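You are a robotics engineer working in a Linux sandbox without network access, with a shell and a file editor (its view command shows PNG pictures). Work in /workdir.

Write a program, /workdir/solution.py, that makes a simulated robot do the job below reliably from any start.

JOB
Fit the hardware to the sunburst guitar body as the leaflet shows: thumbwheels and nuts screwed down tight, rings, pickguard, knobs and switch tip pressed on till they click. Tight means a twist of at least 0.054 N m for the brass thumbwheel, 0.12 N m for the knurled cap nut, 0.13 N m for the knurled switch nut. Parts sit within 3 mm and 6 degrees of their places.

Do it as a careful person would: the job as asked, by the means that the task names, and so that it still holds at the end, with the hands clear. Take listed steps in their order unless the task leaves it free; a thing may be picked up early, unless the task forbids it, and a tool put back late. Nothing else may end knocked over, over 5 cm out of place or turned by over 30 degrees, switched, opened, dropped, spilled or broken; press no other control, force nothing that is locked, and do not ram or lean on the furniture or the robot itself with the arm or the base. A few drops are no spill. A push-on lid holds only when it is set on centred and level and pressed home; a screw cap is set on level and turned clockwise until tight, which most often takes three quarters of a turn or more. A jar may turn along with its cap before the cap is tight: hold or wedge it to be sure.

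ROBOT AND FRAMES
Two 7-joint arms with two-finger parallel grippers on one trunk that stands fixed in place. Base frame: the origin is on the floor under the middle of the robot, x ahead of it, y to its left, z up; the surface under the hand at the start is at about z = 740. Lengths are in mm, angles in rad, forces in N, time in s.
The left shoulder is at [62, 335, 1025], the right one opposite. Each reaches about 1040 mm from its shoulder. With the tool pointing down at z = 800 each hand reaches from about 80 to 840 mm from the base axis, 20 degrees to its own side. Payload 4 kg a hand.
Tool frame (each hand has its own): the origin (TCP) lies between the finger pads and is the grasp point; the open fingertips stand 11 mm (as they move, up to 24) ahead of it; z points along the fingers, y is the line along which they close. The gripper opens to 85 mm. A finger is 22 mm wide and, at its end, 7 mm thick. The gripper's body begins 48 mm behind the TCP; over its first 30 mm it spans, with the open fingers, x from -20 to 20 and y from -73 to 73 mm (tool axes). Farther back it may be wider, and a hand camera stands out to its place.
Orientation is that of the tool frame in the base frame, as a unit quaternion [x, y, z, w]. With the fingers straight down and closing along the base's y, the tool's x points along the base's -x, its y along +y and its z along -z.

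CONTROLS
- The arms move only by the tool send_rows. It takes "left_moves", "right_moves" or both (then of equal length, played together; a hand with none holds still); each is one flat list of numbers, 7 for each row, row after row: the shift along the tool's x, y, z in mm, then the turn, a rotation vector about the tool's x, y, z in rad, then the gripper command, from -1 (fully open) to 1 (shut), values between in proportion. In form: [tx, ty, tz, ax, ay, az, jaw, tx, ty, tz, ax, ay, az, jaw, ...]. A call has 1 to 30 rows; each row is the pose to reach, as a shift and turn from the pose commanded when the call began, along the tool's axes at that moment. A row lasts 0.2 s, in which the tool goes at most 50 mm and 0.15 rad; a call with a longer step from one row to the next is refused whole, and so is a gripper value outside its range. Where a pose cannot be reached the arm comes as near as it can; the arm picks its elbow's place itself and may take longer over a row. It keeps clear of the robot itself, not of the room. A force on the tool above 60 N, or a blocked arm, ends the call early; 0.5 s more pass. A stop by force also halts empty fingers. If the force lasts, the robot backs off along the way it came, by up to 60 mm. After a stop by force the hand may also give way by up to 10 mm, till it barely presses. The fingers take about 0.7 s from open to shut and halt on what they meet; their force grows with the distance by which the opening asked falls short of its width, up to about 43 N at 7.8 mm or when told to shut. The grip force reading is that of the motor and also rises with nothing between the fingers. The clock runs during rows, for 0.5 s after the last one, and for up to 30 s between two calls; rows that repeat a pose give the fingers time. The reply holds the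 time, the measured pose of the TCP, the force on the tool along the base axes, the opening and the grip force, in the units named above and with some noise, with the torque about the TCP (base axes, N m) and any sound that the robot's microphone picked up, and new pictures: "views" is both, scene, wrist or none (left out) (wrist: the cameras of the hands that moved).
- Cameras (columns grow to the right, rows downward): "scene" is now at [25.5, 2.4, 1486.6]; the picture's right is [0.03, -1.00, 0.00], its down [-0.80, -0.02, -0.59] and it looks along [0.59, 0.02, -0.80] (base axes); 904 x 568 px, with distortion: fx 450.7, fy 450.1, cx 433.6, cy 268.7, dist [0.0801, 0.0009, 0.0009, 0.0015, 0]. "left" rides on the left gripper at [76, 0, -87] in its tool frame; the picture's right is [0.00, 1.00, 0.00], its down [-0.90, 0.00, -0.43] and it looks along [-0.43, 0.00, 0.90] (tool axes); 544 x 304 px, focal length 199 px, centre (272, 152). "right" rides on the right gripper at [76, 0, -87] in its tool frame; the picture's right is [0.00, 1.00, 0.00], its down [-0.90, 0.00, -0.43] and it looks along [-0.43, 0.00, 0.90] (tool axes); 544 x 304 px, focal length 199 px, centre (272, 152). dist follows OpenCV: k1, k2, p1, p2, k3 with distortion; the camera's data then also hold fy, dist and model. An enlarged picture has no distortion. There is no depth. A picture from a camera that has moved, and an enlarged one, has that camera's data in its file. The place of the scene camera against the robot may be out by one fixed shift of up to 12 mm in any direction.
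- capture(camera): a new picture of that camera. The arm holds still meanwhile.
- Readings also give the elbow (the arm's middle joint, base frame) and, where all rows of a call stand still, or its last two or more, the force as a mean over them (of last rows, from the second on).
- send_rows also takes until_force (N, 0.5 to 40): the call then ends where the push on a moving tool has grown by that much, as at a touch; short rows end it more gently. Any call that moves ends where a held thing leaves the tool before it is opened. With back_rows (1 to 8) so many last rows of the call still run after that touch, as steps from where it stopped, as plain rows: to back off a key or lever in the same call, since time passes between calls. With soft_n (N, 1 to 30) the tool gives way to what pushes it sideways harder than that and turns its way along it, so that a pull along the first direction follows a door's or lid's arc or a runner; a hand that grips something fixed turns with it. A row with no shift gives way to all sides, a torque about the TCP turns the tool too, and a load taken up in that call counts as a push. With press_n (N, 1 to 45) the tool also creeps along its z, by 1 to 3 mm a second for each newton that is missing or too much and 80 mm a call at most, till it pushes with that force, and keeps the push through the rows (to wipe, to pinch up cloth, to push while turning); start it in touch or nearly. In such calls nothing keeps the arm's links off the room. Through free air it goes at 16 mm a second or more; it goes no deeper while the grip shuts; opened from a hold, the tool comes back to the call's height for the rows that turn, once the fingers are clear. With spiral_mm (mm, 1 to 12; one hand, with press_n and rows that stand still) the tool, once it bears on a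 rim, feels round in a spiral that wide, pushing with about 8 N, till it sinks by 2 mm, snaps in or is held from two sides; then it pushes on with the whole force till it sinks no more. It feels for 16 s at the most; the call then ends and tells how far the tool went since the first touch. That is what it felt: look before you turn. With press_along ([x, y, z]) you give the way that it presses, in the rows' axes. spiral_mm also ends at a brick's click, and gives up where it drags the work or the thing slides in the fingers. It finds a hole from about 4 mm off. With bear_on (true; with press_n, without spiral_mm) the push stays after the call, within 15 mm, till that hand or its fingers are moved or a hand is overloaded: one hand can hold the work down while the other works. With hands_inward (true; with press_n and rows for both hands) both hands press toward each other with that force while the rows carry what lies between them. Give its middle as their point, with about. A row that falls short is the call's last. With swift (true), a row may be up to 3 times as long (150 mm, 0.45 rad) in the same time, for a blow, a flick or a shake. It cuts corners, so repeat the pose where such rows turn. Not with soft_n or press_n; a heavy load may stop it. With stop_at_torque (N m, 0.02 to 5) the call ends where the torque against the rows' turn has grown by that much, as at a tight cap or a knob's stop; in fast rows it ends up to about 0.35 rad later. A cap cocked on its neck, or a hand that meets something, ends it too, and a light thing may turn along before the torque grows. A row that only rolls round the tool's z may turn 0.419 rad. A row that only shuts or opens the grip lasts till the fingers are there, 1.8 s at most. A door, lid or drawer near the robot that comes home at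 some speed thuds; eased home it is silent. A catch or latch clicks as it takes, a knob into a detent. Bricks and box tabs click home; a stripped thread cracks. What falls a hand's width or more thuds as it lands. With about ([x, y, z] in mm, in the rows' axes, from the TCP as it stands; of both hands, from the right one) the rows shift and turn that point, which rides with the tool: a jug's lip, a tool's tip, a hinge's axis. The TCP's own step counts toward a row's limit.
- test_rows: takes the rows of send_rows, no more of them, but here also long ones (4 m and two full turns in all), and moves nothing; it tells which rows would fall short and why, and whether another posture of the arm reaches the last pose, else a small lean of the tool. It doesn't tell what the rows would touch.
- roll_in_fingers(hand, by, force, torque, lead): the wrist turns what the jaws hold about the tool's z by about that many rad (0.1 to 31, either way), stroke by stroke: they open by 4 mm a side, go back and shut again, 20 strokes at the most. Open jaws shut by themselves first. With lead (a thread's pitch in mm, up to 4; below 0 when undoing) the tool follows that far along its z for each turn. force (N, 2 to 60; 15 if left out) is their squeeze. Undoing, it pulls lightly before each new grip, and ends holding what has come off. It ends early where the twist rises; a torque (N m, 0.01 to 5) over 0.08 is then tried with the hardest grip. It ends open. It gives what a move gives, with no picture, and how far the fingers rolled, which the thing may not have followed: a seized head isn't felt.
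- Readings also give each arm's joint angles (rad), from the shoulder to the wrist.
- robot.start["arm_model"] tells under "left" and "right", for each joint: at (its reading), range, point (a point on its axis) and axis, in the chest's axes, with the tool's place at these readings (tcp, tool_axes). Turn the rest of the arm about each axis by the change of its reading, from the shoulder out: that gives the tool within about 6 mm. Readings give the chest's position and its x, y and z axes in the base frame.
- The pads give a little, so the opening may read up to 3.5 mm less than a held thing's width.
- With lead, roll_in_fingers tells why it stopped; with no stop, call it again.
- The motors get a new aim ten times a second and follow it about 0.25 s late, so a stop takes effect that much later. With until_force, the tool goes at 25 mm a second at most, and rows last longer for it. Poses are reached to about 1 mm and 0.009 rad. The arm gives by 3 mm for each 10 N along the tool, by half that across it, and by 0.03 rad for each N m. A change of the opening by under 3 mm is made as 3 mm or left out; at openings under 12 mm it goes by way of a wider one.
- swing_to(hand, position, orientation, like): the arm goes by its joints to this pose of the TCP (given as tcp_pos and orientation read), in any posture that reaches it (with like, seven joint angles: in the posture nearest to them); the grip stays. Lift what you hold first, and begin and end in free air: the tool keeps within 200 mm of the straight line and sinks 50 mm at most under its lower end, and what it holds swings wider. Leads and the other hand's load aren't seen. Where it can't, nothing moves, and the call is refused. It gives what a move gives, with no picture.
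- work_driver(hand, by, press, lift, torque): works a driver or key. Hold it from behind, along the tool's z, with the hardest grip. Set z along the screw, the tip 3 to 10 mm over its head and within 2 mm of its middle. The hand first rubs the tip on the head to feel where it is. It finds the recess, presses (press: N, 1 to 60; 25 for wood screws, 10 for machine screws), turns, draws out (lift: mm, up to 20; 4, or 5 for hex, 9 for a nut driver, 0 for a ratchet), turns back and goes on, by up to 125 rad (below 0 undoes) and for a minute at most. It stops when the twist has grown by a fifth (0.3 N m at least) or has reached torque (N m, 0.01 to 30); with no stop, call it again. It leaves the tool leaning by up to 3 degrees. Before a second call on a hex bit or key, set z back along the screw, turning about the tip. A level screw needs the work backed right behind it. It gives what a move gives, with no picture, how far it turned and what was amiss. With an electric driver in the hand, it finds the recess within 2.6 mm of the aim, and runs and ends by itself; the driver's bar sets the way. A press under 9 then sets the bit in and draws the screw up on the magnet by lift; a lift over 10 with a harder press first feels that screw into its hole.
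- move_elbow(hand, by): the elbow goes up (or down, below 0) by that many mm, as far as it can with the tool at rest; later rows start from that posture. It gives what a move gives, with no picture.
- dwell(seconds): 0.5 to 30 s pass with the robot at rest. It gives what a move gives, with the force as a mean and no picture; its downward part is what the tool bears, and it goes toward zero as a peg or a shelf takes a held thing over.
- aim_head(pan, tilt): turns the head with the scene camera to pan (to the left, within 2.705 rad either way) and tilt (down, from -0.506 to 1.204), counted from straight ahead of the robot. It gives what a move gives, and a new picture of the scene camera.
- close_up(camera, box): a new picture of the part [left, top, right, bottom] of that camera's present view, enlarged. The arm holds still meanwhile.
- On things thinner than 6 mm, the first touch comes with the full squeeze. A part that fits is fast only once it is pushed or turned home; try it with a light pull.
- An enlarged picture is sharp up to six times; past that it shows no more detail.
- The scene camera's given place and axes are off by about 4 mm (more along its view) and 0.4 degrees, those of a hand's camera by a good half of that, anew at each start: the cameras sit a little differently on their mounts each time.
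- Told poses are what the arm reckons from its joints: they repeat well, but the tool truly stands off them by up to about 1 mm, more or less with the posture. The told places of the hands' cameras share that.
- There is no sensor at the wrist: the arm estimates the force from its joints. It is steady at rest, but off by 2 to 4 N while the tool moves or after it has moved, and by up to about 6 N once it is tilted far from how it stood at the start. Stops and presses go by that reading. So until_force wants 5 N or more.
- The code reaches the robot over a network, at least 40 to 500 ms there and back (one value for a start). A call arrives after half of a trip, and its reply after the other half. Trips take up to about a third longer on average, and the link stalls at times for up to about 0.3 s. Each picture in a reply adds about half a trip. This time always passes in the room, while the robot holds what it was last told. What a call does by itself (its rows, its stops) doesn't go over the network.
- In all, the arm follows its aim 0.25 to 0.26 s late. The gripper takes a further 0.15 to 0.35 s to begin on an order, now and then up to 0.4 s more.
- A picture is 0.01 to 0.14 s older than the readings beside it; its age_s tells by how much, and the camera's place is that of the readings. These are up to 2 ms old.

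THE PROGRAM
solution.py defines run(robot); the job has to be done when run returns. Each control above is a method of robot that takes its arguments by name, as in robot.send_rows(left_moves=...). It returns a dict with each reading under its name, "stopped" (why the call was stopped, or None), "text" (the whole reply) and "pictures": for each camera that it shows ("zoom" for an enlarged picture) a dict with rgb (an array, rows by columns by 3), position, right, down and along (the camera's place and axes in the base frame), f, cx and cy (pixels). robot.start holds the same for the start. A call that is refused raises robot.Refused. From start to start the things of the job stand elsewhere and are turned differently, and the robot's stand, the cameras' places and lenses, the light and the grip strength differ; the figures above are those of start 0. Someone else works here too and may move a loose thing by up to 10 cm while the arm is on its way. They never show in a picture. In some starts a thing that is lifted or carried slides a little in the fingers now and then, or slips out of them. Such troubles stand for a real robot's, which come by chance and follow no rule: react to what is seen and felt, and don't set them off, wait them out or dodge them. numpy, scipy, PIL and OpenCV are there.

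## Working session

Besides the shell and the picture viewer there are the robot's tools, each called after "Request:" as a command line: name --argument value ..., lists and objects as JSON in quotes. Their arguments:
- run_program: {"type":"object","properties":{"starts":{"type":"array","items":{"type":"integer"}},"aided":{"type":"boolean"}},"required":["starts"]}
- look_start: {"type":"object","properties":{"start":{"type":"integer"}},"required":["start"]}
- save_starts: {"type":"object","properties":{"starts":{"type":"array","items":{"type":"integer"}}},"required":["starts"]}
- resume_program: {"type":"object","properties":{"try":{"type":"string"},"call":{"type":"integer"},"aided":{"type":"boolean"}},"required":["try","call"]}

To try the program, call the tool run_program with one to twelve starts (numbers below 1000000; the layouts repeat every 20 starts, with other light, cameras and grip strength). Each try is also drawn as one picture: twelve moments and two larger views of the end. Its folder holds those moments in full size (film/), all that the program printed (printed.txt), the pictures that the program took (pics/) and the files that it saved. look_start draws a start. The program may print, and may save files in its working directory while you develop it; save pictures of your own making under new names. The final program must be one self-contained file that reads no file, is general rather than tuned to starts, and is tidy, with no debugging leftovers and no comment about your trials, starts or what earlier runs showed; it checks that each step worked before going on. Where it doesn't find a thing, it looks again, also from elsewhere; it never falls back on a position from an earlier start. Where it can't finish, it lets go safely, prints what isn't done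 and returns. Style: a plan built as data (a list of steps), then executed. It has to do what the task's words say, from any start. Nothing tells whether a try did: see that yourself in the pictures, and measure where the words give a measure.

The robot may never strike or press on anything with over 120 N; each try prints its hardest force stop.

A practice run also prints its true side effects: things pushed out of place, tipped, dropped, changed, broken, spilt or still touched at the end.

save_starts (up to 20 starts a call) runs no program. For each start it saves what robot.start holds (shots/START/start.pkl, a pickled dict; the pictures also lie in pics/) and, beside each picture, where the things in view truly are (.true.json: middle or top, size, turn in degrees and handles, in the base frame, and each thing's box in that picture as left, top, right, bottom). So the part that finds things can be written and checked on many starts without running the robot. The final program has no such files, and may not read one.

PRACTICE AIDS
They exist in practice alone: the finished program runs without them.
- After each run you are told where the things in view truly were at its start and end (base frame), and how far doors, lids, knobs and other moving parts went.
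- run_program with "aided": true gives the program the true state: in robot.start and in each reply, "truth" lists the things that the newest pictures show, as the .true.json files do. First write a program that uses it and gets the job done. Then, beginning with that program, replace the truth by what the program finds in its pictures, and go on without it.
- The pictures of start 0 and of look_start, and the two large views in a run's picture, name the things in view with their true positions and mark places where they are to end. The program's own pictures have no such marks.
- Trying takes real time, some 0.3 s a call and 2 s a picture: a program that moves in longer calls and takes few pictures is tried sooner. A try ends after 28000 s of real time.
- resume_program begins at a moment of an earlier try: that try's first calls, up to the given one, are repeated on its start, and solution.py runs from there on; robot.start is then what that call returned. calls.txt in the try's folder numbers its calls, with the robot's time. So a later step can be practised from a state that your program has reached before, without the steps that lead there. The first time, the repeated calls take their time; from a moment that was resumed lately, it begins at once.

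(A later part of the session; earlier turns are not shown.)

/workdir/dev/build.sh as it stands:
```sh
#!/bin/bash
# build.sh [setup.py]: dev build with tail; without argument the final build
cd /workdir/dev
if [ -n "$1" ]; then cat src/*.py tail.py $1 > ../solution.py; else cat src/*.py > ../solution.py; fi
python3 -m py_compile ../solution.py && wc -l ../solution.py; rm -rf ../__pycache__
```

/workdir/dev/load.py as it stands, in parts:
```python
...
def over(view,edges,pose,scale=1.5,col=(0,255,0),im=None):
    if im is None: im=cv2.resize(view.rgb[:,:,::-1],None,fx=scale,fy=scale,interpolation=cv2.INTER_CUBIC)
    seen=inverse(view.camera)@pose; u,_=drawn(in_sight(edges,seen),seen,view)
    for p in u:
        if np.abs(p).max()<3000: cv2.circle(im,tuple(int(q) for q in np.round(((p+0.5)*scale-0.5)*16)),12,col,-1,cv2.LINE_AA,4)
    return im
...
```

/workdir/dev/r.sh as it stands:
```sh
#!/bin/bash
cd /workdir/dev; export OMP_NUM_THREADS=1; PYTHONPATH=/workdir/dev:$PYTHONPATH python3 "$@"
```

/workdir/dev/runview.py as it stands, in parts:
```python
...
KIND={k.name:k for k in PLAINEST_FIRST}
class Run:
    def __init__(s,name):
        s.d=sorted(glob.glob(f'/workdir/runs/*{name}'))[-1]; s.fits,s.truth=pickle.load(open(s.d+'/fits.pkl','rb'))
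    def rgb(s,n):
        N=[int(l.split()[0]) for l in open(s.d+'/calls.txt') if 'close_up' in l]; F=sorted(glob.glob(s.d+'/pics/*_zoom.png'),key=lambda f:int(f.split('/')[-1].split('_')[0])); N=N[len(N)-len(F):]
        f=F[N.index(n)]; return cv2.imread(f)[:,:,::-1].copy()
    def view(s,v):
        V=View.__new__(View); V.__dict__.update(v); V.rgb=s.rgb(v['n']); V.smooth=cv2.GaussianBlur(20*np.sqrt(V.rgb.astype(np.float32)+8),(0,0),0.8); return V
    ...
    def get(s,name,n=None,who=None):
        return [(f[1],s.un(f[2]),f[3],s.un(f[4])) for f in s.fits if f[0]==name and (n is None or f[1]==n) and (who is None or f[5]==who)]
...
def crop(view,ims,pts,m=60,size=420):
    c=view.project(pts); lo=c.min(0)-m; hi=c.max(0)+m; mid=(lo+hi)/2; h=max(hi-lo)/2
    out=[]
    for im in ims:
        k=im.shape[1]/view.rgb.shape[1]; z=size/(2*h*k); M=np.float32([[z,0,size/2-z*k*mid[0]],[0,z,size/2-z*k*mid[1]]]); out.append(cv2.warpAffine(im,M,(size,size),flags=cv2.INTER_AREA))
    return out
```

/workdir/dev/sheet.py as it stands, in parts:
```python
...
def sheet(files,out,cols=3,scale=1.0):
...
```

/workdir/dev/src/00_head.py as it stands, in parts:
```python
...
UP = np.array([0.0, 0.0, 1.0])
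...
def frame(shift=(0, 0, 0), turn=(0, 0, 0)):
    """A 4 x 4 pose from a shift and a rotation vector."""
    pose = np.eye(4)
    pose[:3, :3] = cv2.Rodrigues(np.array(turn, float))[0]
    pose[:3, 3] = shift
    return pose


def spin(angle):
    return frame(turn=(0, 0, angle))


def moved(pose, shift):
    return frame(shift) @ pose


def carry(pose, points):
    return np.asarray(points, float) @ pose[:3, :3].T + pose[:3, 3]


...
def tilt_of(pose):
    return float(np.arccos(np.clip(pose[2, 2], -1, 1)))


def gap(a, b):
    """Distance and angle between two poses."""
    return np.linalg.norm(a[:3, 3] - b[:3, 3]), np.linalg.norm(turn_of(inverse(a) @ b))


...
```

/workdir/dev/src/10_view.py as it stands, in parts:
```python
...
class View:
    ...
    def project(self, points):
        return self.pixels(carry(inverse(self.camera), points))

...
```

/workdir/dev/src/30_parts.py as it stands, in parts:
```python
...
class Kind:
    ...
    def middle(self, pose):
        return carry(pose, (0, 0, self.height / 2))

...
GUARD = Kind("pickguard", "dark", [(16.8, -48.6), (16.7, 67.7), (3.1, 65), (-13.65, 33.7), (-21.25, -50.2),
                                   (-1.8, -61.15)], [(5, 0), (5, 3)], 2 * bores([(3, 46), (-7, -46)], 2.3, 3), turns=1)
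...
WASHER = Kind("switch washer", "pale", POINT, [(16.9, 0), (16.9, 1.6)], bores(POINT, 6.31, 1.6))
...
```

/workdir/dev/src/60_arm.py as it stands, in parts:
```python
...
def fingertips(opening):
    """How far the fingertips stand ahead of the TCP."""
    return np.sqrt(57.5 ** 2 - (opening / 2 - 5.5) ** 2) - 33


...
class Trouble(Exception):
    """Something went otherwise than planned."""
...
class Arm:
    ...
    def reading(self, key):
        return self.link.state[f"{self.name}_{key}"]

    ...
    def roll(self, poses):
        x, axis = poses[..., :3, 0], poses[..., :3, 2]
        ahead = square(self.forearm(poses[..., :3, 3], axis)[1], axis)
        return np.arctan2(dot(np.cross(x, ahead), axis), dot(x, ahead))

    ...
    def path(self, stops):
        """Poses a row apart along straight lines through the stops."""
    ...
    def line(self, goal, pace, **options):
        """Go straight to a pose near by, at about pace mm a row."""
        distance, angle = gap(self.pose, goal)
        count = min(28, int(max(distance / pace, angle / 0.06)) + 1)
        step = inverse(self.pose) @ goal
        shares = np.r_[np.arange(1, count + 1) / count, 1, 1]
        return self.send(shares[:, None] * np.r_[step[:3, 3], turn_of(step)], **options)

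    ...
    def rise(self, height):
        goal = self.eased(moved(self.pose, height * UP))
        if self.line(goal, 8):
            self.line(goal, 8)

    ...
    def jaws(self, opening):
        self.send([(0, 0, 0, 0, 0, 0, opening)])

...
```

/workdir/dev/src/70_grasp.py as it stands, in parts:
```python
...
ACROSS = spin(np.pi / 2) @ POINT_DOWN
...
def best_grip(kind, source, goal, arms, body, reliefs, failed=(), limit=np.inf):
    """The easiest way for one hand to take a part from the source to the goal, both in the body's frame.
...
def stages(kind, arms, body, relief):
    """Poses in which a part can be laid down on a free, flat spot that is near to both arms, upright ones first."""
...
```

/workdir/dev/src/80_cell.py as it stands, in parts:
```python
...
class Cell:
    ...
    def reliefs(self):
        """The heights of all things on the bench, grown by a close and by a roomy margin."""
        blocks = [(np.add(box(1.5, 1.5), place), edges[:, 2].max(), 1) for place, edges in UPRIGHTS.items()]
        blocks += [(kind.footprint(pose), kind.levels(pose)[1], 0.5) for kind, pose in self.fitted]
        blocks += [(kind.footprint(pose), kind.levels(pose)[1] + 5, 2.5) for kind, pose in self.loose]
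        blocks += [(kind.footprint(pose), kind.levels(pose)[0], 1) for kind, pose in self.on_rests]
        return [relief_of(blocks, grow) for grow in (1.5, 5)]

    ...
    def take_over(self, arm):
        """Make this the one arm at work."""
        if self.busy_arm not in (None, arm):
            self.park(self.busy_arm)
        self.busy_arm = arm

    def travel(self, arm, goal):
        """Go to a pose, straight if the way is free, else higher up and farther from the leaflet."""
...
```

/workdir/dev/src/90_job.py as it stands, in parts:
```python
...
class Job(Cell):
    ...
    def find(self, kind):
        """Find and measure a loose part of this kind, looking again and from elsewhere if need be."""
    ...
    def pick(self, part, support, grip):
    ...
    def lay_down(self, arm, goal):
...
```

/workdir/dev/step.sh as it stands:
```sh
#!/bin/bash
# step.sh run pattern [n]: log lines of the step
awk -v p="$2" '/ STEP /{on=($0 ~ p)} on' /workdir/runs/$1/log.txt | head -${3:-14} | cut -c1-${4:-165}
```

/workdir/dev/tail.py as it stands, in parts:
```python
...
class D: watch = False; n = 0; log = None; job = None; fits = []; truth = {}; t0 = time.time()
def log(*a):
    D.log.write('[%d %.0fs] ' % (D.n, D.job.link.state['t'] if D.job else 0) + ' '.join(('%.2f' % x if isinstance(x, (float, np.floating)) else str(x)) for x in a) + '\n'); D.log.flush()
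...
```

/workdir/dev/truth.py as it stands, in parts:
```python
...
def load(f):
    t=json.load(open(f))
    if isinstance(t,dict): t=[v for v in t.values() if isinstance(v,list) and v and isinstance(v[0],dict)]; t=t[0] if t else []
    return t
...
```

View /tmp/s.png

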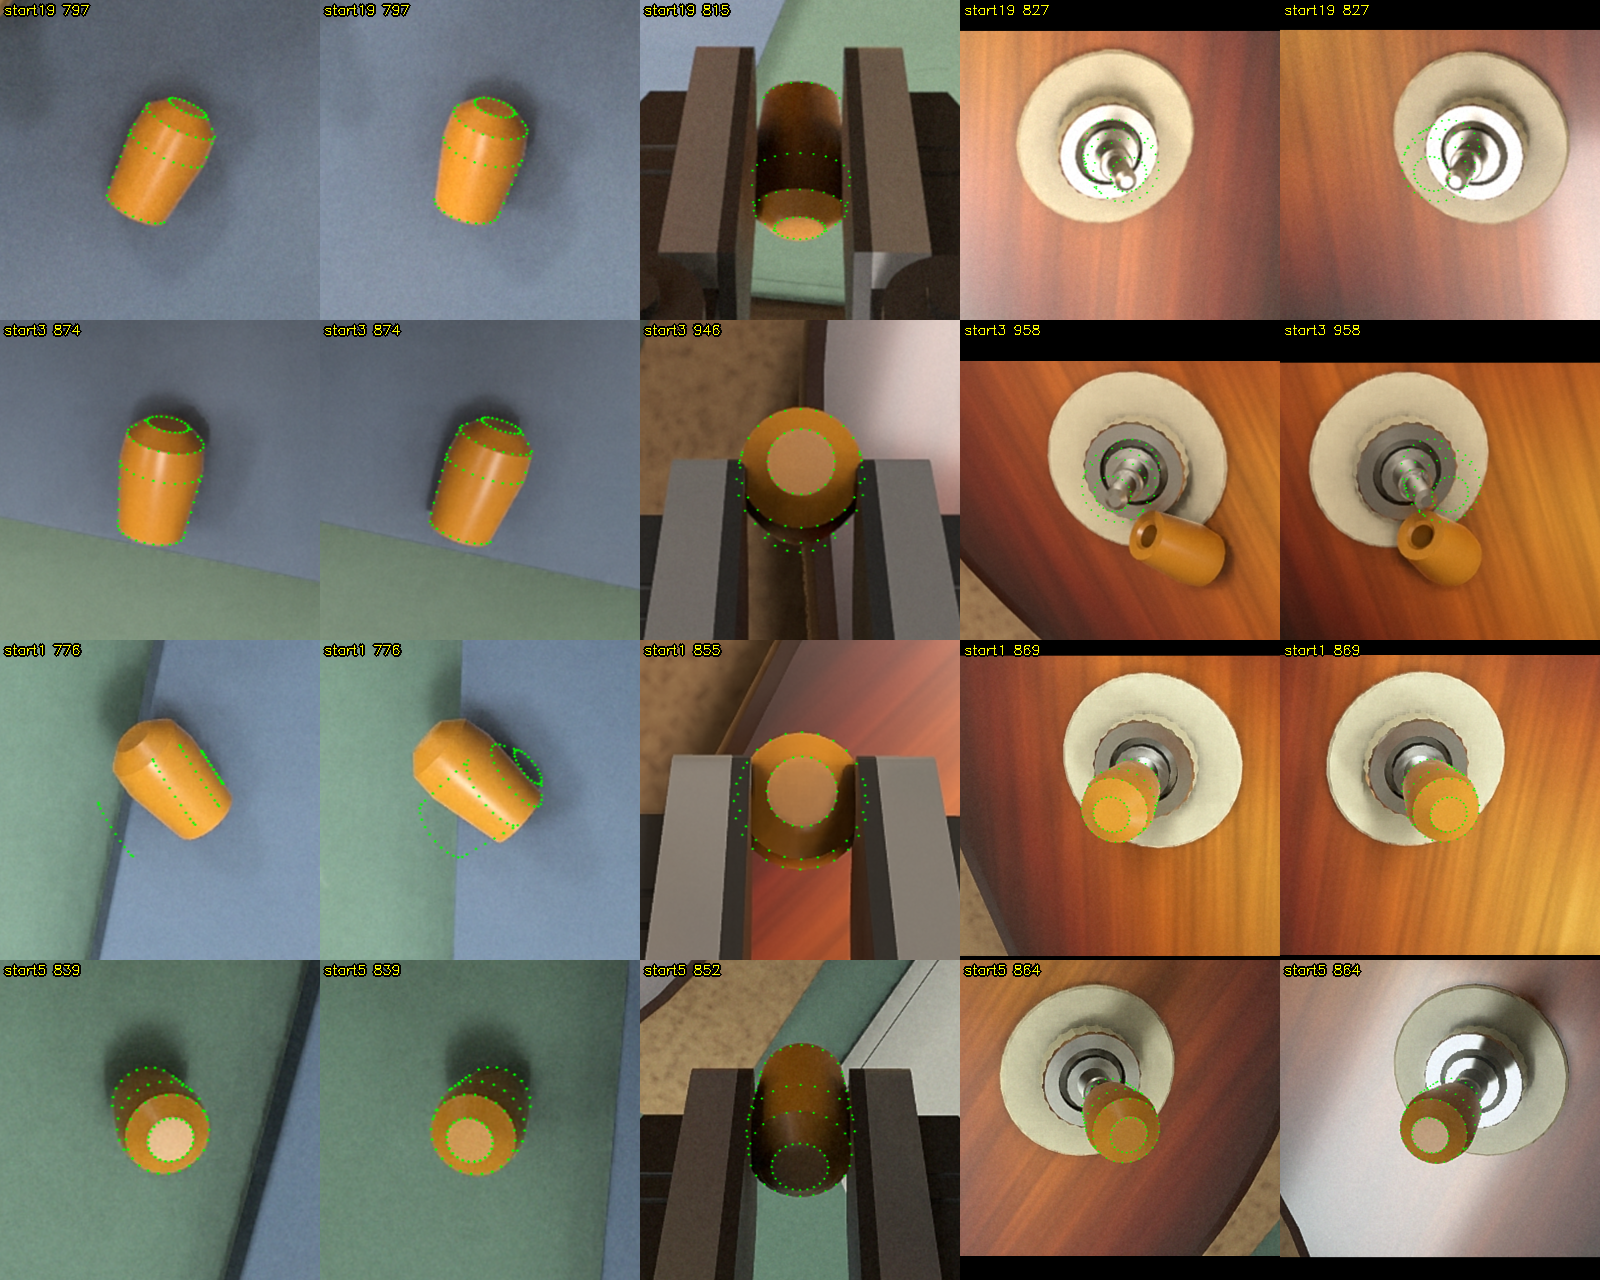

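```bash
cd /workdir; echo == 13; grep -n "insert shift\|inspect shift\|STEP\|TROUBLE\|press\|until[34]" runs/019_start13/log.txt | sed -n 38,78p | cut -c1-175; echo == 15;  dev/step.sh 019_start15 "pickup \(" 26 170
```

```text
== 13
96:[468 1204s]    inspect shift [0.62 0.09 0.25] turn [-0.3 -0.1  0.8] sup 0.78
97:[474 1221s]     l until30 [ 453.8 -148.9  807.8] F [-2.1, 5.9, 25.1] w 75.30 el 1237 ['heard: snap']
98:[480 1229s]    inspect shift [ 0.62  0.64 -0.08] turn [ 0.  -0.2  0.8] sup 0.69
99:[480 1229s] STEP pickguard (-74, -49) real 2121
103:[499 1268s]    insert shift [ 1.34 -1.6   0.27] turn [-0.   0.   0.5] sup 0.59
106:[512 1286s]    inspect shift [-1.18  0.56  0.61] turn [ 0.2 -0.2  1.7] sup 0.73
107:[518 1303s]     l until30 [ 377.9 -151.1  817.8] F [-3.0, 9.7, 25.6] w 0.00 el 1298 ['heard: snap']
108:[524 1311s]    inspect shift [-1.03  0.15  0.47] turn [-0.1 -0.   1. ] sup 0.60
109:[524 1311s] STEP black knob (-100.4, 177) real 2265
113:[543 1347s]    insert shift [-5.6  -1.64  1.18] turn [-0.  0.  0.] sup 0.23
114:[543 1347s] !! TROUBLE the seat of the black knob is not to be seen
120:[568 1396s]    insert shift [-5.97 -1.61  1.2 ] turn [0. 0. 0.] sup 0.24
121:[568 1396s] !! TROUBLE the seat of the black knob is not to be seen
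127:[593 1447s]    insert shift [-4.91 -2.33 -1.1 ] turn [-0.  0.  0.] sup 0.26
128:[593 1447s] !! TROUBLE the seat of the black knob is not to be seen
134:[618 1498s]    insert shift [-5.55 -1.57  1.26] turn [-0. -0. -0.] sup 0.25
135:[618 1498s] !! TROUBLE the seat of the black knob is not to be seen
141:[643 1547s]    insert shift [-5.66 -2.81 -1.2 ] turn [-0.  0.  0.] sup 0.26
142:[643 1547s] !! TROUBLE the seat of the black knob is not to be seen
148:[668 1594s]    insert shift [-5.28 -2.54 -1.  ] turn [-0.  0.  0.] sup 0.25
149:[668 1594s] !! TROUBLE the seat of the black knob is not to be seen
155:[693 1643s]    insert shift [-5.26 -2.46 -1.16] turn [-0.  0.  0.] sup 0.24
156:[693 1643s] !! TROUBLE the seat of the black knob is not to be seen
162:[718 1692s]    insert shift [-5.94 -1.68  1.18] turn [ 0.  0. -0.] sup 0.24
163:[718 1692s] !! TROUBLE the seat of the black knob is not to be seen
169:[743 1741s]    insert shift [-5.96 -1.84  1.29] turn [-0.  0. -0.] sup 0.26
170:[743 1741s] !! TROUBLE the seat of the black knob is not to be seen
176:[768 1791s]    insert shift [-5.79 -1.84  1.2 ] turn [ 0.  0. -0.] sup 0.25
177:[768 1791s] !! TROUBLE the seat of the black knob is not to be seen
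183:[793 1841s]    insert shift [-5.25 -2.55 -1.03] turn [ 0. -0.  0.] sup 0.25
184:[793 1841s] !! TROUBLE the seat of the black knob is not to be seen
190:[818 1891s]    insert shift [-5.83 -1.66  1.24] turn [ 0.  0. -0.] sup 0.24
191:[818 1891s] !! TROUBLE the seat of the black knob is not to be seen
197:[844 1945s]    insert shift [-5.74 -1.87  1.09] turn [ 0. -0.  0.] sup 0.26
198:[844 1945s] !! TROUBLE the seat of the black knob is not to be seen
204:[869 1994s]    insert shift [-5.53  2.31 -0.81] turn [-0.  0.  0.] sup 0.29
205:[869 1994s] !! TROUBLE the seat of the black knob is not to be seen
207:[877 2013s] !! TROUBLE the black knob could not be fitted
== 15awk: warning: escape sequence `\(' treated as plain `('
awk: cmd. line:1: (FILENAME=/workdir/runs/019_start15/log.txt FNR=5) fatal: invalid regexp: unbalanced (: /pickup (/
```

```bash
cd /workdir; sed -n 1,97p runs/019_start13/log.txt | grep "insert shift\|inspect shift\|STEP\|TROUBLE\|press\|until[34]\|calib\|stop_" | cut -c1-150; echo == 15;  dev/step.sh 019_start15 "STEP pickup .0" 22 170
```

```text
[12 42s]    calibrate mount [0.87 1.78 1.33] [-4. -3. -1.] body [ 452.66 -100.72  740.  ] -1.4 sup 0.66 12s
[20 68s]    calibrate mount [-0.09  1.1   4.34] [-5.  1.  1.] body [451.79 -99.67 740.  ] 2.5 sup 0.66 2s
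[20 68s] STEP thumbwheel (-37, 101) real 140
[40 109s]    insert shift [0.29 0.05 0.62] turn [-0.  0.  0.] sup 0.62
[53 129s]    inspect shift [ 0.   -0.33  4.46] turn [-0.1 -0.2  0. ] sup 0.69
[71 237s]     r stop_0.22 [415.    0.2 811.7] F [0.4, -1.1, 1.7] w 18.30 el 1264 ['stop 3 : the torque grew by the amount asked; the commanded ']
[78 246s]    inspect shift [-1.31 -0.67 -0.13] turn [ 0. -0. -0.] sup 0.64
[78 246s] STEP thumbwheel (37, 101) real 472
[98 284s]    insert shift [-0.97 -0.14 -0.21] turn [ 0.  0. -0.] sup 0.61
[111 304s]    inspect shift [ 0.48 -0.26  3.6 ] turn [ 0.  -0.1  0. ] sup 0.60
[131 418s]     r stop_0.22 [487.7   1.2 812.1] F [-0.4, 1.3, 2.8] w 17.90 el 1230 ['stop 3 : the torque grew by the amount asked; the commanded ']
[138 428s]    inspect shift [-0.69  0.09 -0.63] turn [-0.1 -0.1 -0. ] sup 0.66
[138 428s] STEP tailpiece (0, 151) real 798
[158 467s]    insert shift [-0.94 -0.21  0.04] turn [0.  0.  0.4] sup 0.72
[171 488s]    inspect shift [ 0.9   0.21 -0.53] turn [0.1 0.  0.2] sup 0.70
[171 488s] STEP bridge (0, 101) real 891
[190 532s]    insert shift [1.29 0.04 0.01] turn [0.  0.  0.4] sup 0.71
[203 552s]    inspect shift [-0.76 -0.08 -0.44] turn [ 0.1 -0.2 -0. ] sup 0.68
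[203 552s] STEP cap nut (-41, 151) real 988
[223 592s]    insert shift [-1.33 -0.46 -0.05] turn [ 0. -0.  0.] sup 0.60
[230 608s]     r press9 [402.8  47.9 832.6] F [0.3, -0.9, 0.6] w 15.60 el 1361 ['the right : [-2.2, -1.2, -0.5]', 'stop 8 : it sank and bears again, o
[237 617s]    inspect shift [-1.82 -0.69  4.96] turn [-0.1  0.6 -0. ] sup 0.60
[255 727s]     r stop_0.22 [406.6  49.  827.6] F [0.6, -0.4, 1.2] w 15.20 el 1242 ['stop 4 : the torque grew by the amount asked; the commanded ']
[262 736s]    inspect shift [-3.43 -1.46 -2.02] turn [-0.1  0.4  0. ] sup 0.59
[262 736s] STEP cap nut (41, 151) real 1333
[284 792s]    insert shift [-3.17  0.9   0.64] turn [-0. -0.  0.] sup 0.53
[291 809s]     r press9 [488.3  51.9 830.8] F [1.7, 1.2, 1.0] w 15.20 el 1304 ['the right : [0.4, 0.3, -0.6]', 'stop 8 : it sank and bears again, or i
[298 819s]    inspect shift [ 0.08 -0.14  4.06] turn [0.  0.4 0. ] sup 0.58
[319 936s]     r stop_0.22 [486.6  51.6 826.5] F [2.6, 1.9, 0.3] w 15.60 el 1236 ['stop 3 : the torque grew by the amount asked; the commanded ']
[326 946s]    inspect shift [-0.81  0.05 -1.6 ] turn [ 0.1  0.4 -0. ] sup 0.58
[326 946s] STEP pickup (0, 46.9) real 1701
[346 992s]    insert shift [ 1.61 -0.96  0.12] turn [ 0.  -0.   1.4] sup 0.86
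[359 1011s]    inspect shift [-0.64  0.19 -0.33] turn [ 0.3 -0.2  1.4] sup 0.72
[359 1011s] STEP pickup (0, -46.9) real 1795
[378 1047s]    insert shift [ 3.5  -0.23  0.46] turn [ 0.  -0.   1.3] sup 0.89
[391 1066s]    inspect shift [-0.96 -0.12  0.05] turn [-0.  -0.2  1.5] sup 0.72
[391 1066s] STEP pickup ring (0, 46.9) real 1883
[410 1103s]    insert shift [-3.26  0.18  0.43] turn [-0. -0.  1.] sup 0.61
[423 1122s]    inspect shift [0.16 0.23 0.01] turn [ 0.5 -0.   1.4] sup 0.72
[429 1140s]     l until30 [450.6 -53.9 808.9] F [0.5, 2.0, 6.4] w 72.20 el 1285 ['heard: snap', 'stop 28 : the force on the tool changed by as much as
[435 1147s]    inspect shift [ 0.89 -0.05  0.03] turn [-0.  -0.   1.3] sup 0.70
[435 1147s] STEP pickup ring (0, -46.9) real 1999
[455 1185s]    insert shift [ 2.75 -0.77  0.34] turn [-0.  -0.   1.1] sup 0.55
[468 1204s]    inspect shift [0.62 0.09 0.25] turn [-0.3 -0.1  0.8] sup 0.78
[474 1221s]     l until30 [ 453.8 -148.9  807.8] F [-2.1, 5.9, 25.1] w 75.30 el 1237 ['heard: snap']
== 15
[328 996s] STEP pickup (0, 46.9) real 1813
[335 1006s]    locate pickup [630.8 213.2 747.8] t0 off [-0. -1. -0.] sup 0.75 3s
[335 1006s]    plan direct left cost 0.33 w 38/4 tips [-0.  -0.1 12.4] pitch 6 pick tilt 6 2s
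[338 1014s]    pick shift [ 0.2  -0.   -0.13] turn [ 0. -0. -0.] sup 0.67
[347 1031s]    insert shift [ 0.34 -0.7  -0.19] turn [ 0.  -0.   0.3] sup 0.84
[348 1031s]    refit_held d [ 0.08  0.38 -0.  ] turn [ 0. -0.  0.] sup 0.80 1s
[353 1042s]     l until7 [ 649.6 -102.5  811.4] F [0.0, -1.3, -1.6] w 38.00 el 1158 
[360 1056s]    inspect shift [-0.    1.23  0.6 ] turn [ 0.5 -0.4 -0. ] sup 0.72
[360 1056s] STEP pickup (0, -46.9) real 1905
[368 1068s]    locate pickup [600.7 350.2 744.9] t7 off [-3. -4.  5.] sup 0.76 4s
[368 1068s]    plan direct left cost 0.83 w 38/4 tips [ -0.  -11.1  14.4] pitch 18 pick tilt 11 0s
[371 1075s]    pick shift [ 0.05 -0.13 -0.37] turn [ 0.1 -0.  -0.1] sup 0.81
[376 1086s]     l  [606.5 336.2 832.5] F [-0.9, -0.4, -1.4] w 0.00 el 1309 ['stop 7 : the held thing left the tool; the commanded pose is']
[376 1086s] !! TROUBLE the pickup slipped from the fingers
[384 1100s]    locate pickup [586.4 364.8 748. ] t0 off [-14.  13.   3.] sup 0.19 5s
[388 1110s]    locate pickup [600.  370.5 771.4] t162 off [-4. 17.  4.] sup 0.24 40s
[391 1141s]    spot_parts picku[-97 483] 10s
[395 1153s]    locate pickup [551.9 326.4 747.4] t11 off [-3. -4.  7.] sup 0.38 3s
[399 1163s]    locate pickup [552.1 330.3 767. ] t168 off [-2. -5.  4.] sup 0.58 46s
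[399 1163s]    locate pickguard [552.5 350.7 748.1] t0 off [-2. 18. -2.] sup 0.20 3s
[399 1163s] !! TROUBLE no way to take hold of the pickup
[407 1206s]    locate pickup [552.7 326.5 745.8] t11 off [0. 1. 2.] sup 0.36 4s
```

```bash
cd /workdir; cat > dev/s_exp.py <<'E'
def DEV_SETUP(robot):
    def exp(self, step):
        def truth(arm, name):
            q = robot.capture(camera=arm.name); D.n += 1
            return [(t['centre'], t['tilt']) for t in q.get('truth') or [] if name in t['name'] and 'centre' in t][:1]
        def trial(kind, name, pose, arm, tips, squeeze, touch=False):
            pose = self.body @ pose
            ts = [pose @ spin(a) @ frame((0, 0, tips)) @ ACROSS @ frame((0, 0, -fingertips(kind.width))) for a in ((0, np.pi) if not kind.round else np.arange(12) * np.pi / 6)]
            tool = min(ts, key=lambda t: abs(arm.roll(t)))
            if gap(arm.pose, tool)[0] > 20:
                self.take_over(arm); arm.jaws(kind.width + 9); self.travel(arm, moved(tool, 40 * UP))
            arm.line(moved(tool, 12 * UP), 8)
            if touch: arm.line(moved(tool, -touch * UP), 1.2, until_force=6)
            else: arm.line(tool, 2.5)
            z0 = (arm.pose - tool)[2, 3]; f0 = arm.reading('ft_force')[2]
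            arm.jaws(max(kind.width - squeeze, 0)); w = arm.reading('gripper_width'); f = arm.reading('finger_force'); at = arm.pose; f1 = arm.reading('ft_force')[2]
            arm.line(moved(at, 10 * UP), 2.5); w2 = arm.reading('gripper_width'); t = truth(arm, name)
            arm.line(moved(at, 0.5 * UP), 2.5); arm.jaws(kind.width + 9); arm.line(moved(at, 12 * UP), 4)
            log('TRIAL', name, 'tips', tips, 'sq', squeeze, 'touch', touch, 'dz', z0, 'Fz', f0, f1, 'w', w, w2, 'f', f, t)
            return w2 > kind.width - 2.8 and bool(t) and t[0][0][2] > pose[2, 3] + 6
        def level(part, z): return frame((*part.pose[:2, 3], z), (0, 0, 0 if part.kind.round else np.arctan2(part.pose[1, 0], part.pose[0, 0])))
        L, R = self.arms
        for kind, name, arm, series in ((GUARD, 'guard', L, [(-1, 99), (0.5, 4), (1.2, 4), (1.9, 4), (0.5, 99), (1.2, 99)]), (WASHER, 'washer', R, [(-4, 99), (-1.3, 4), (-0.5, 4), (0.2, 4)])):
            part = self.find(kind)[0]; log('FOUND', part.pose[:3, 3])
            for tips, sq in series:
                if not trial(kind, name, level(part, 15.5), arm, tips, sq): break
            arm.rise(50)
            if kind is GUARD: self.loose.append(part)
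        self.loose.append(part)
        part, sup = self.find(WASHER)
        seat = frame((90, -300, 8))
        spot = next(stages(WASHER, self.arms, self.body, self.reliefs()[0]))
        g = best_grip(WASHER, part.pose, moved(spot, 6 * UP), [R], self.body, self.reliefs())
        g = g._replace(pick=g.pick @ frame((0, 0, 1.5)), grasp=g.grasp @ frame((0, 0, 1.5)))
        self.pick(part, sup, g); self.lay_down(R, g.goal)
        for touch, sq in ((4, 4), (4, 2.5), (4, 99), (2, 4), (1, 4), (8, 4)):
            part = self.find(WASHER)[0]; log('FOUND', part.pose[:3, 3]); self.loose.append(part)
            trial(WASHER, 'washer', level(part, spot[2, 3]), R, 0, sq, touch); R.rise(50)
        raise Trouble('dev limit')
    Job.carry_out = exp
E
dev/build.sh s_exp.py
```

```text
1571 ../solution.py
```

Request:
run_program --starts '[3,12]' --aided true

```text
start 3: the program ran to its end; ended at 387 s after 196 calls; force stops 0; side effects: none; picture: runs/020_start3/film.png
truly, at the start (base frame, mm): chrome pickup middle [399.0, 412.0, 760.0], turned 77.0 degrees; chrome pickup middle [544.0, 500.0, 752.0], turned 84.0 degrees; saddle bridge middle [337.0, -496.0, 747.0], turned 78.0 degrees; tailpiece bar middle [560.0, -432.0, 751.0], turned 36.0 degrees; switch washer middle [460.0, -275.0, 756.0], turned -90.0 degrees; pickup ring middle [711.0, 323.0, 744.0], turned -91.0 degrees; pickup ring middle [677.0, 450.0, 744.0], turned 162.0 degrees; black pickguard middle [576.0, 372.0, 757.0], turned -90.0 degrees; brass thumbwheel middle [400.0, -320.0, 757.0], turned -90.0 degrees; knurled cap nut middle [456.0, -458.0, 746.0], turned 135.0 degrees; brass thumbwheel middle [400.0, -265.0, 757.0], turned -90.0 degrees; knurled cap nut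 middle [297.0, -440.0, 746.0], turned -117.0 degrees; gold volume knob middle [311.0, -394.0, 756.0], turned 110.0 degrees; gold volume knob middle [396.0, -374.0, 756.0], turned -85.0 degrees; black tone knob middle [653.0, -279.0, 748.0], turned 97.0 degrees; knurled switch nut middle [460.0, -330.0, 758.0], turned -90.0 degrees
truly, at the end (base frame, mm): chrome pickup middle [399.0, 412.0, 760.0], turned 77.0 degrees; chrome pickup middle [544.0, 500.0, 752.0], turned 84.0 degrees; saddle bridge middle [337.0, -496.0, 747.0], turned 78.0 degrees; tailpiece bar middle [560.0, -432.0, 751.0], turned 36.0 degrees; switch washer middle [306.0, -159.0, 744.0], turned -82.0 degrees; pickup ring middle [711.0, 323.0, 744.0], turned -91.0 degrees; pickup ring middle [677.0, 450.0, 744.0], turned 162.0 degrees; black pickguard middle [575.0, 372.0, 757.0], turned -89.0 degrees; brass thumbwheel middle [400.0, -320.0, 757.0], turned -90.0 degrees; knurled cap nut middle [456.0, -458.0, 746.0], turned 135.0 degrees; brass thumbwheel middle [400.0, -265.0, 757.0], turned -90.0 degrees; knurled cap nut middle [297.0, -440.0, 746.0], turned -117.0 degrees; gold volume knob middle [311.0, -394.0, 756.0], turned 110.0 degrees; gold volume knob middle [396.0, -374.0, 756.0], turned -85.0 degrees; black tone knob middle [653.0, -279.0, 748.0], turned 97.0 degrees; knurled switch nut middle [460.0, -330.0, 758.0], turned -90.0 degrees
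Stopped: dev limit. Not fitted: thumbwheel, thumbwheel, tailpiece, bridge, cap nut, cap nut, pickup, pickup, pickup ring, pickup ring, pickguard, black knob, gold knob, gold knob, switch washer, switch nut, switch tip.

start 12: the program ran to its end; ended at 413 s after 205 calls; force stops 0; side effects: none; picture: runs/020_start12/film.png
truly, at the start (base frame, mm): chrome pickup middle [372.0, 315.0, 760.0], turned -15.0 degrees; chrome pickup middle [450.0, 416.0, 752.0], turned -27.0 degrees; saddle bridge middle [711.0, -478.0, 747.0], turned -171.0 degrees; tailpiece bar middle [638.0, -460.0, 754.0], turned 48.0 degrees; switch washer middle [510.0, -375.0, 756.0], turned -90.0 degrees; pickup ring middle [358.0, 200.0, 752.0], turned 111.0 degrees; pickup ring middle [495.0, 201.0, 752.0], turned 41.0 degrees; black pickguard middle [626.0, 272.0, 757.0], turned -90.0 degrees; brass thumbwheel middle [450.0, -420.0, 757.0], turned -90.0 degrees; knurled cap nut middle [372.0, -321.0, 746.0], turned -109.0 degrees; brass thumbwheel middle [450.0, -365.0, 757.0], turned -90.0 degrees; knurled cap nut middle [653.0, -396.0, 754.0], turned -69.0 degrees; gold volume knob middle [529.0, -564.0, 748.0], turned 121.0 degrees; gold volume knob middle [310.0, -196.0, 748.0], turned 156.0 degrees; black tone knob middle [429.0, -555.0, 748.0], turned -16.0 degrees; knurled switch nut middle [510.0, -430.0, 758.0], turned -90.0 degrees
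truly, at the end (base frame, mm): chrome pickup middle [372.0, 315.0, 760.0], turned -15.0 degrees; chrome pickup middle [450.0, 416.0, 752.0], turned -27.0 degrees; saddle bridge middle [711.0, -478.0, 747.0], turned -171.0 degrees; tailpiece bar middle [638.0, -460.0, 754.0], turned 48.0 degrees; switch washer middle [412.0, -282.0, 744.0], turned -93.0 degrees; pickup ring middle [358.0, 200.0, 752.0], turned 111.0 degrees; pickup ring middle [495.0, 201.0, 752.0], turned 41.0 degrees; black pickguard middle [625.0, 273.0, 757.0], turned -89.0 degrees; brass thumbwheel middle [450.0, -420.0, 757.0], turned -90.0 degrees; knurled cap nut middle [372.0, -321.0, 746.0], turned -109.0 degrees; brass thumbwheel middle [450.0, -365.0, 757.0], turned -90.0 degrees; knurled cap nut middle [653.0, -396.0, 754.0], turned -69.0 degrees; gold volume knob middle [529.0, -564.0, 748.0], turned 121.0 degrees; gold volume knob middle [310.0, -196.0, 748.0], turned 156.0 degrees; black tone knob middle [429.0, -555.0, 748.0], turned -16.0 degrees; knurled switch nut middle [510.0, -430.0, 758.0], turned -90.0 degrees
Stopped: dev limit. Not fitted: thumbwheel, thumbwheel, tailpiece, bridge, cap nut, cap nut, pickup, pickup, pickup ring, pickup ring, pickguard, black knob, gold knob, gold knob, switch washer, switch nut, switch tip.
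```

```bash
cd /workdir; for s in 3 12; do echo == $s; grep "TRIAL\|FOUND\|TROUBLE" runs/020_start$s/log.txt | cut -c1-170; done
```

```text
== 3
[26 86s] FOUND [125.49 367.89  15.08]
[36 105s] TRIAL guard tips -1 sq 99 touch False dz 0.36 Fz 0.90 2.90 w 44.80 44.80 f 32.10 [([576.0, 372.0, 767.0], 0)]
[44 116s] TRIAL guard tips 0.50 sq 4 touch False dz -0.54 Fz 0.40 0.40 w 44.80 44.80 f 17.40 [([576.0, 372.0, 768.0], 0)]
[52 128s] TRIAL guard tips 1.20 sq 4 touch False dz 0.46 Fz 2.70 5.60 w 40.40 40.40 f 0.50 [([575.0, 372.0, 757.0], 0)]
[58 138s] FOUND [   6.85 -275.55   15.14]
[68 160s] TRIAL washer tips -4 sq 99 touch False dz 0.14 Fz -0.50 -0.20 w 34.00 34.00 f 31.90 [([460.0, -274.0, 765.0], 0)]
[76 172s] TRIAL washer tips -1.30 sq 4 touch False dz 0.14 Fz -0.80 -0.70 w 29.60 29.60 f 0.00 [([460.0, -274.0, 756.0], 0)]
[101 216s] FOUND [-143.83 -168.02    3.13]
[111 235s] TRIAL washer tips 0 sq 4 touch 4 dz -0.06 Fz -0.10 8.50 w 28.40 30.00 f 7.20 [([308.0, -165.0, 744.0], 0)]
[117 243s] FOUND [-145.59 -165.38    2.29]
[127 263s] TRIAL washer tips 0 sq 2.50 touch 4 dz -0.16 Fz 0.50 6.80 w 31.60 30.80 f 0.70 [([306.0, -163.0, 744.0], 0)]
[133 271s] FOUND [-146.71 -163.09    3.14]
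[143 291s] TRIAL washer tips 0 sq 99 touch 4 dz -0.36 Fz 0.20 19.50 w 16.80 8.80 f 31.60 [([303.0, -155.0, 752.0], 33)]
[149 299s] FOUND [-148.85 -157.09    3.21]
[159 320s] TRIAL washer tips 0 sq 4 touch 2 dz -0.16 Fz -0.40 0.20 w 25.20 30.00 f 0.10 [([305.0, -157.0, 744.0], 0)]
[165 328s] FOUND [-148.25 -157.8     2.84]
[175 348s] TRIAL washer tips 0 sq 4 touch 1 dz -0.36 Fz 2.50 2.30 w 29.60 29.60 f 0.10 [([306.0, -159.0, 744.0], 0)]
[181 356s] FOUND [-147.02 -159.65    3.  ]
[191 375s] TRIAL washer tips 0 sq 4 touch 8 dz -0.16 Fz -0.20 4.50 w 30.80 29.60 f 2.50 [([306.0, -159.0, 744.0], 0)]
[192 377s] !! TROUBLE dev limit
== 12
[26 90s] FOUND [124.38 368.07  14.88]
[37 115s] TRIAL guard tips -1 sq 99 touch False dz -0.44 Fz -0.90 -0.80 w 44.60 44.60 f 31.50 [([626.0, 272.0, 767.0], 0)]
[45 127s] TRIAL guard tips 0.50 sq 4 touch False dz -0.14 Fz 0.20 0.50 w 44.60 44.60 f 20.60 [([627.0, 273.0, 768.0], 0)]
[53 138s] TRIAL guard tips 1.20 sq 4 touch False dz 0.76 Fz 2.20 3.90 w 40.70 40.70 f 0.00 [([625.0, 273.0, 757.0], 0)]
[60 152s] FOUND [   6.81 -275.33   15.28]
[70 173s] TRIAL washer tips -4 sq 99 touch False dz -0.36 Fz 0.80 0.80 w 33.80 33.80 f 31.40 [([510.0, -375.0, 766.0], 1)]
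[78 185s] TRIAL washer tips -1.30 sq 4 touch False dz -0.26 Fz 1.10 1.30 w 33.80 33.80 f 17.70 [([510.0, -376.0, 765.0], 1)]
[86 197s] TRIAL washer tips -0.50 sq 4 touch False dz -0.76 Fz 0.60 0.20 w 30.20 30.20 f 0.00 [([510.0, -376.0, 756.0], 0)]
[111 243s] FOUND [ -90.86 -177.36    2.5 ]
[121 264s] TRIAL washer tips 0 sq 4 touch 4 dz 0.34 Fz 3.30 6.90 w 30.20 29.90 f 1.00 [([412.0, -277.0, 744.0], 0)]
[127 272s] FOUND [ -91.37 -177.79    2.05]
[137 292s] TRIAL washer tips 0 sq 2.50 touch 4 dz 0.44 Fz 0.10 5.80 w 31.70 31.30 f 1.40 [([412.0, -277.0, 744.0], 0)]
[143 300s] FOUND [ -91.5  -177.56    3.07]
[153 320s] TRIAL washer tips 0 sq 99 touch 4 dz 0.94 Fz 1.60 8.00 w 0.00 0.00 f 21.50 [([412.0, -277.0, 744.0], 0)]
[159 328s] FOUND [ -91.56 -176.76    2.34]
[169 347s] TRIAL washer tips 0 sq 4 touch 2 dz 0.94 Fz 1.10 5.80 w 27.70 29.20 f 5.00 [([412.0, -280.0, 744.0], 0)]
[175 355s] FOUND [ -91.47 -180.26    2.08]
[185 376s] TRIAL washer tips 0 sq 4 touch 1 dz -0.16 Fz 2.00 10.10 w 28.40 31.00 f 2.10 [([412.0, -280.0, 744.0], 0)]
[191 384s] FOUND [ -91.85 -180.16    2.04]
[201 404s] TRIAL washer tips 0 sq 4 touch 8 dz 0.04 Fz -0.30 8.00 w 28.80 29.90 f 5.70 [([412.0, -282.0, 744.0], 0)]
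[202 406s] !! TROUBLE dev limit
```

```bash
cd /workdir; cat > dev/mk_locset.py <<'E'
# collects all locate calls with the truth -> /workdir/dev/locset.pkl (index only)
from runview import *
NAME={'thumbwheel':'thumbwheel','tailpiece':'tailpiece','bridge':'bridge','cap nut':'cap nut','pickup':'chrome pickup','pickup ring':'pickup ring','pickguard':'pickguard','black knob':'black tone','gold knob':'gold vol','switch washer':'washer','switch nut':'switch nut','switch tip':'tip'}
out=[]
for d in sorted(glob.glob('/workdir/runs/0[1-9][0-9]_start*')):
    name=d.split('/')[-1]
    if int(name[:3])<14 or not os.path.exists(d+'/fits.pkl'): continue
    try: R=Run(name)
    except Exception as e: continue
    seen=set()
    for i,f in enumerate(R.fits):
        if f[0]!='locate' or len(f[2])!=6: continue
        kind,views,place,heading,floors,upset=f[2]; n=f[1]
        if (n in seen): continue
        seen.add(n)
        T=[t for v in views for t in R.truth.get(v['n'],[]) if NAME[kind] in t['name']]
        T=[t for t in T if np.hypot(*(np.array(t['centre'])-place)[:2])<45]
        t=min(T,key=lambda t:np.hypot(*(np.array(t['centre'])-place)[:2])) if T else None
        pose,sup=f[4]; K=KIND[kind]
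        err=np.linalg.norm(K.middle(np.array(pose))-t['centre']) if t else None
        out.append(dict(run=name,n=n,i=i,kind=kind,upset=upset,truth=t,sup=sup,err=err,tilt=np.degrees(tilt_of(np.array(pose)))))
pickle.dump(out,open('/workdir/dev/locset.pkl','wb'))
print(len(out))
for k in NAME:
    L=[o for o in out if o['kind']==k]
    good=[o for o in L if o['err'] is not None and o['err']<4 and abs(o['tilt']-o['truth']['tilt'])<12]
    bad=[o for o in L if o['err'] is not None and o not in good]; none=[o for o in L if o['err'] is None]
    print(k,len(L),'good',len(good),np.percentile([o['sup'] for o in good] or [0],[0,10,50]).round(2),'bad',[(o['run'][1:].replace('_start','/'),o['n'],round(o['sup'],2)) for o in bad][:7],len(bad),'none',np.sort([o['sup'] for o in none]).round(2)[-8:],len(none))
E
dev/r.sh mk_locset.py
```

```text
518
thumbwheel 41 good 41 [0.5  0.65 0.7 ] bad [] 0 none [] 0
tailpiece 34 good 34 [0.53 0.62 0.72] bad [] 0 none [] 0
bridge 34 good 34 [0.67 0.71 0.74] bad [] 0 none [] 0
cap nut 70 good 45 [0.43 0.49 0.59] bad [('14/12', 79, 0.48), ('14/12', 83, 0.38), ('14/12', 225, 0.53)] 3 none [0.41 0.42 0.42 0.44 0.44 0.46 0.49 0.49] 22
pickup 64 good 48 [0.48 0.58 0.68] bad [('19/15', 395, 0.38), ('19/15', 407, 0.36), ('19/15', 418, 0.38), ('19/15', 429, 0.36), ('19/15', 440, 0.36), ('19/15', 451, 0.36), ('19/15', 462, 0.36)] 14 none [0.19 0.24] 2
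pickup ring 31 good 31 [0.73 0.79 0.86] bad [] 0 none [] 0
pickguard 96 good 68 [0.6  0.72 0.85] bad [('19/11', 506, 0.73), ('19/11', 520, 0.76), ('19/11', 527, 0.7), ('19/11', 541, 0.73), ('19/11', 606, 0.72), ('19/18', 539, 0.83), ('19/18', 574, 0.85)] 28 none [] 0
black knob 20 good 20 [0.59 0.61 0.71] bad [] 0 none [] 0
gold knob 10 good 10 [0.63 0.64 0.67] bad [] 0 none [] 0
switch washer 59 good 29 [0.43 0.69 0.82] bad [] 0 none [0.65 0.66 0.66 0.66 0.67 0.67 0.68 0.71] 30
switch nut 5 good 5 [0.66 0.67 0.7 ] bad [] 0 none [] 0
switch tip 54 good 0 [0. 0. 0.] bad [] 0 none [0.57 0.58 0.58 0.61 0.64 0.68 0.71 0.81] 54
```

```bash
cd /workdir; cat > /tmp/a.py <<'E'
from runview import *
S=pickle.load(open('locset.pkl','rb'))
ims=[]
def show(o,m=50,size=260,k=0):
    R=Run(o['run']); f=R.fits[o['i']]; v=R.view(f[2][1][k]); K=KIND[o['kind']]; p=np.array(f[4][0])
    ims.append((f"{o['run'][1:].replace('_start','/')} {o['n']} {o['sup']:.2f}",crop(v,[over(v,K.edges[::2],p,1.5)],carry(p,K.shell),m,size)[0]))
C=[o for o in S if o['kind']=='cap nut']
for o in sorted([o for o in C if o['err'] is None],key=lambda o:-o['sup'])[:12:2]: show(o)
for o in sorted([o for o in C if o['err'] is not None],key=lambda o:o['sup'])[:12:2]: show(o)
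sheet(ims,'/tmp/s1.png',6,1)
R=Run('019_start5'); _,a,k,r=R.get('locate',515)[0]; out=[]
for v in a[1][:2]:
    for c in ((16,60,3),(-10,-55,3)):
        p=v.project(carry(r[0],[c]))[0].astype(int); im=cv2.copyMakeBorder(v.rgb[:,:,::-1],60,60,60,60,0)[p[1]+10:p[1]+110,p[0]+10:p[0]+110]
        out.append(('g',cv2.resize(im,(390,390),interpolation=cv2.INTER_CUBIC)))
sheet(out,'/tmp/s2.png',4,1)
cv2.imwrite('/tmp/s.png',np.vstack([cv2.imread('/tmp/s1.png'),cv2.imread('/tmp/s2.png')]))
print(v.rgb.shape)
E
dev/r.sh /tmp/a.py
```

```text
(304, 544, 3)
```

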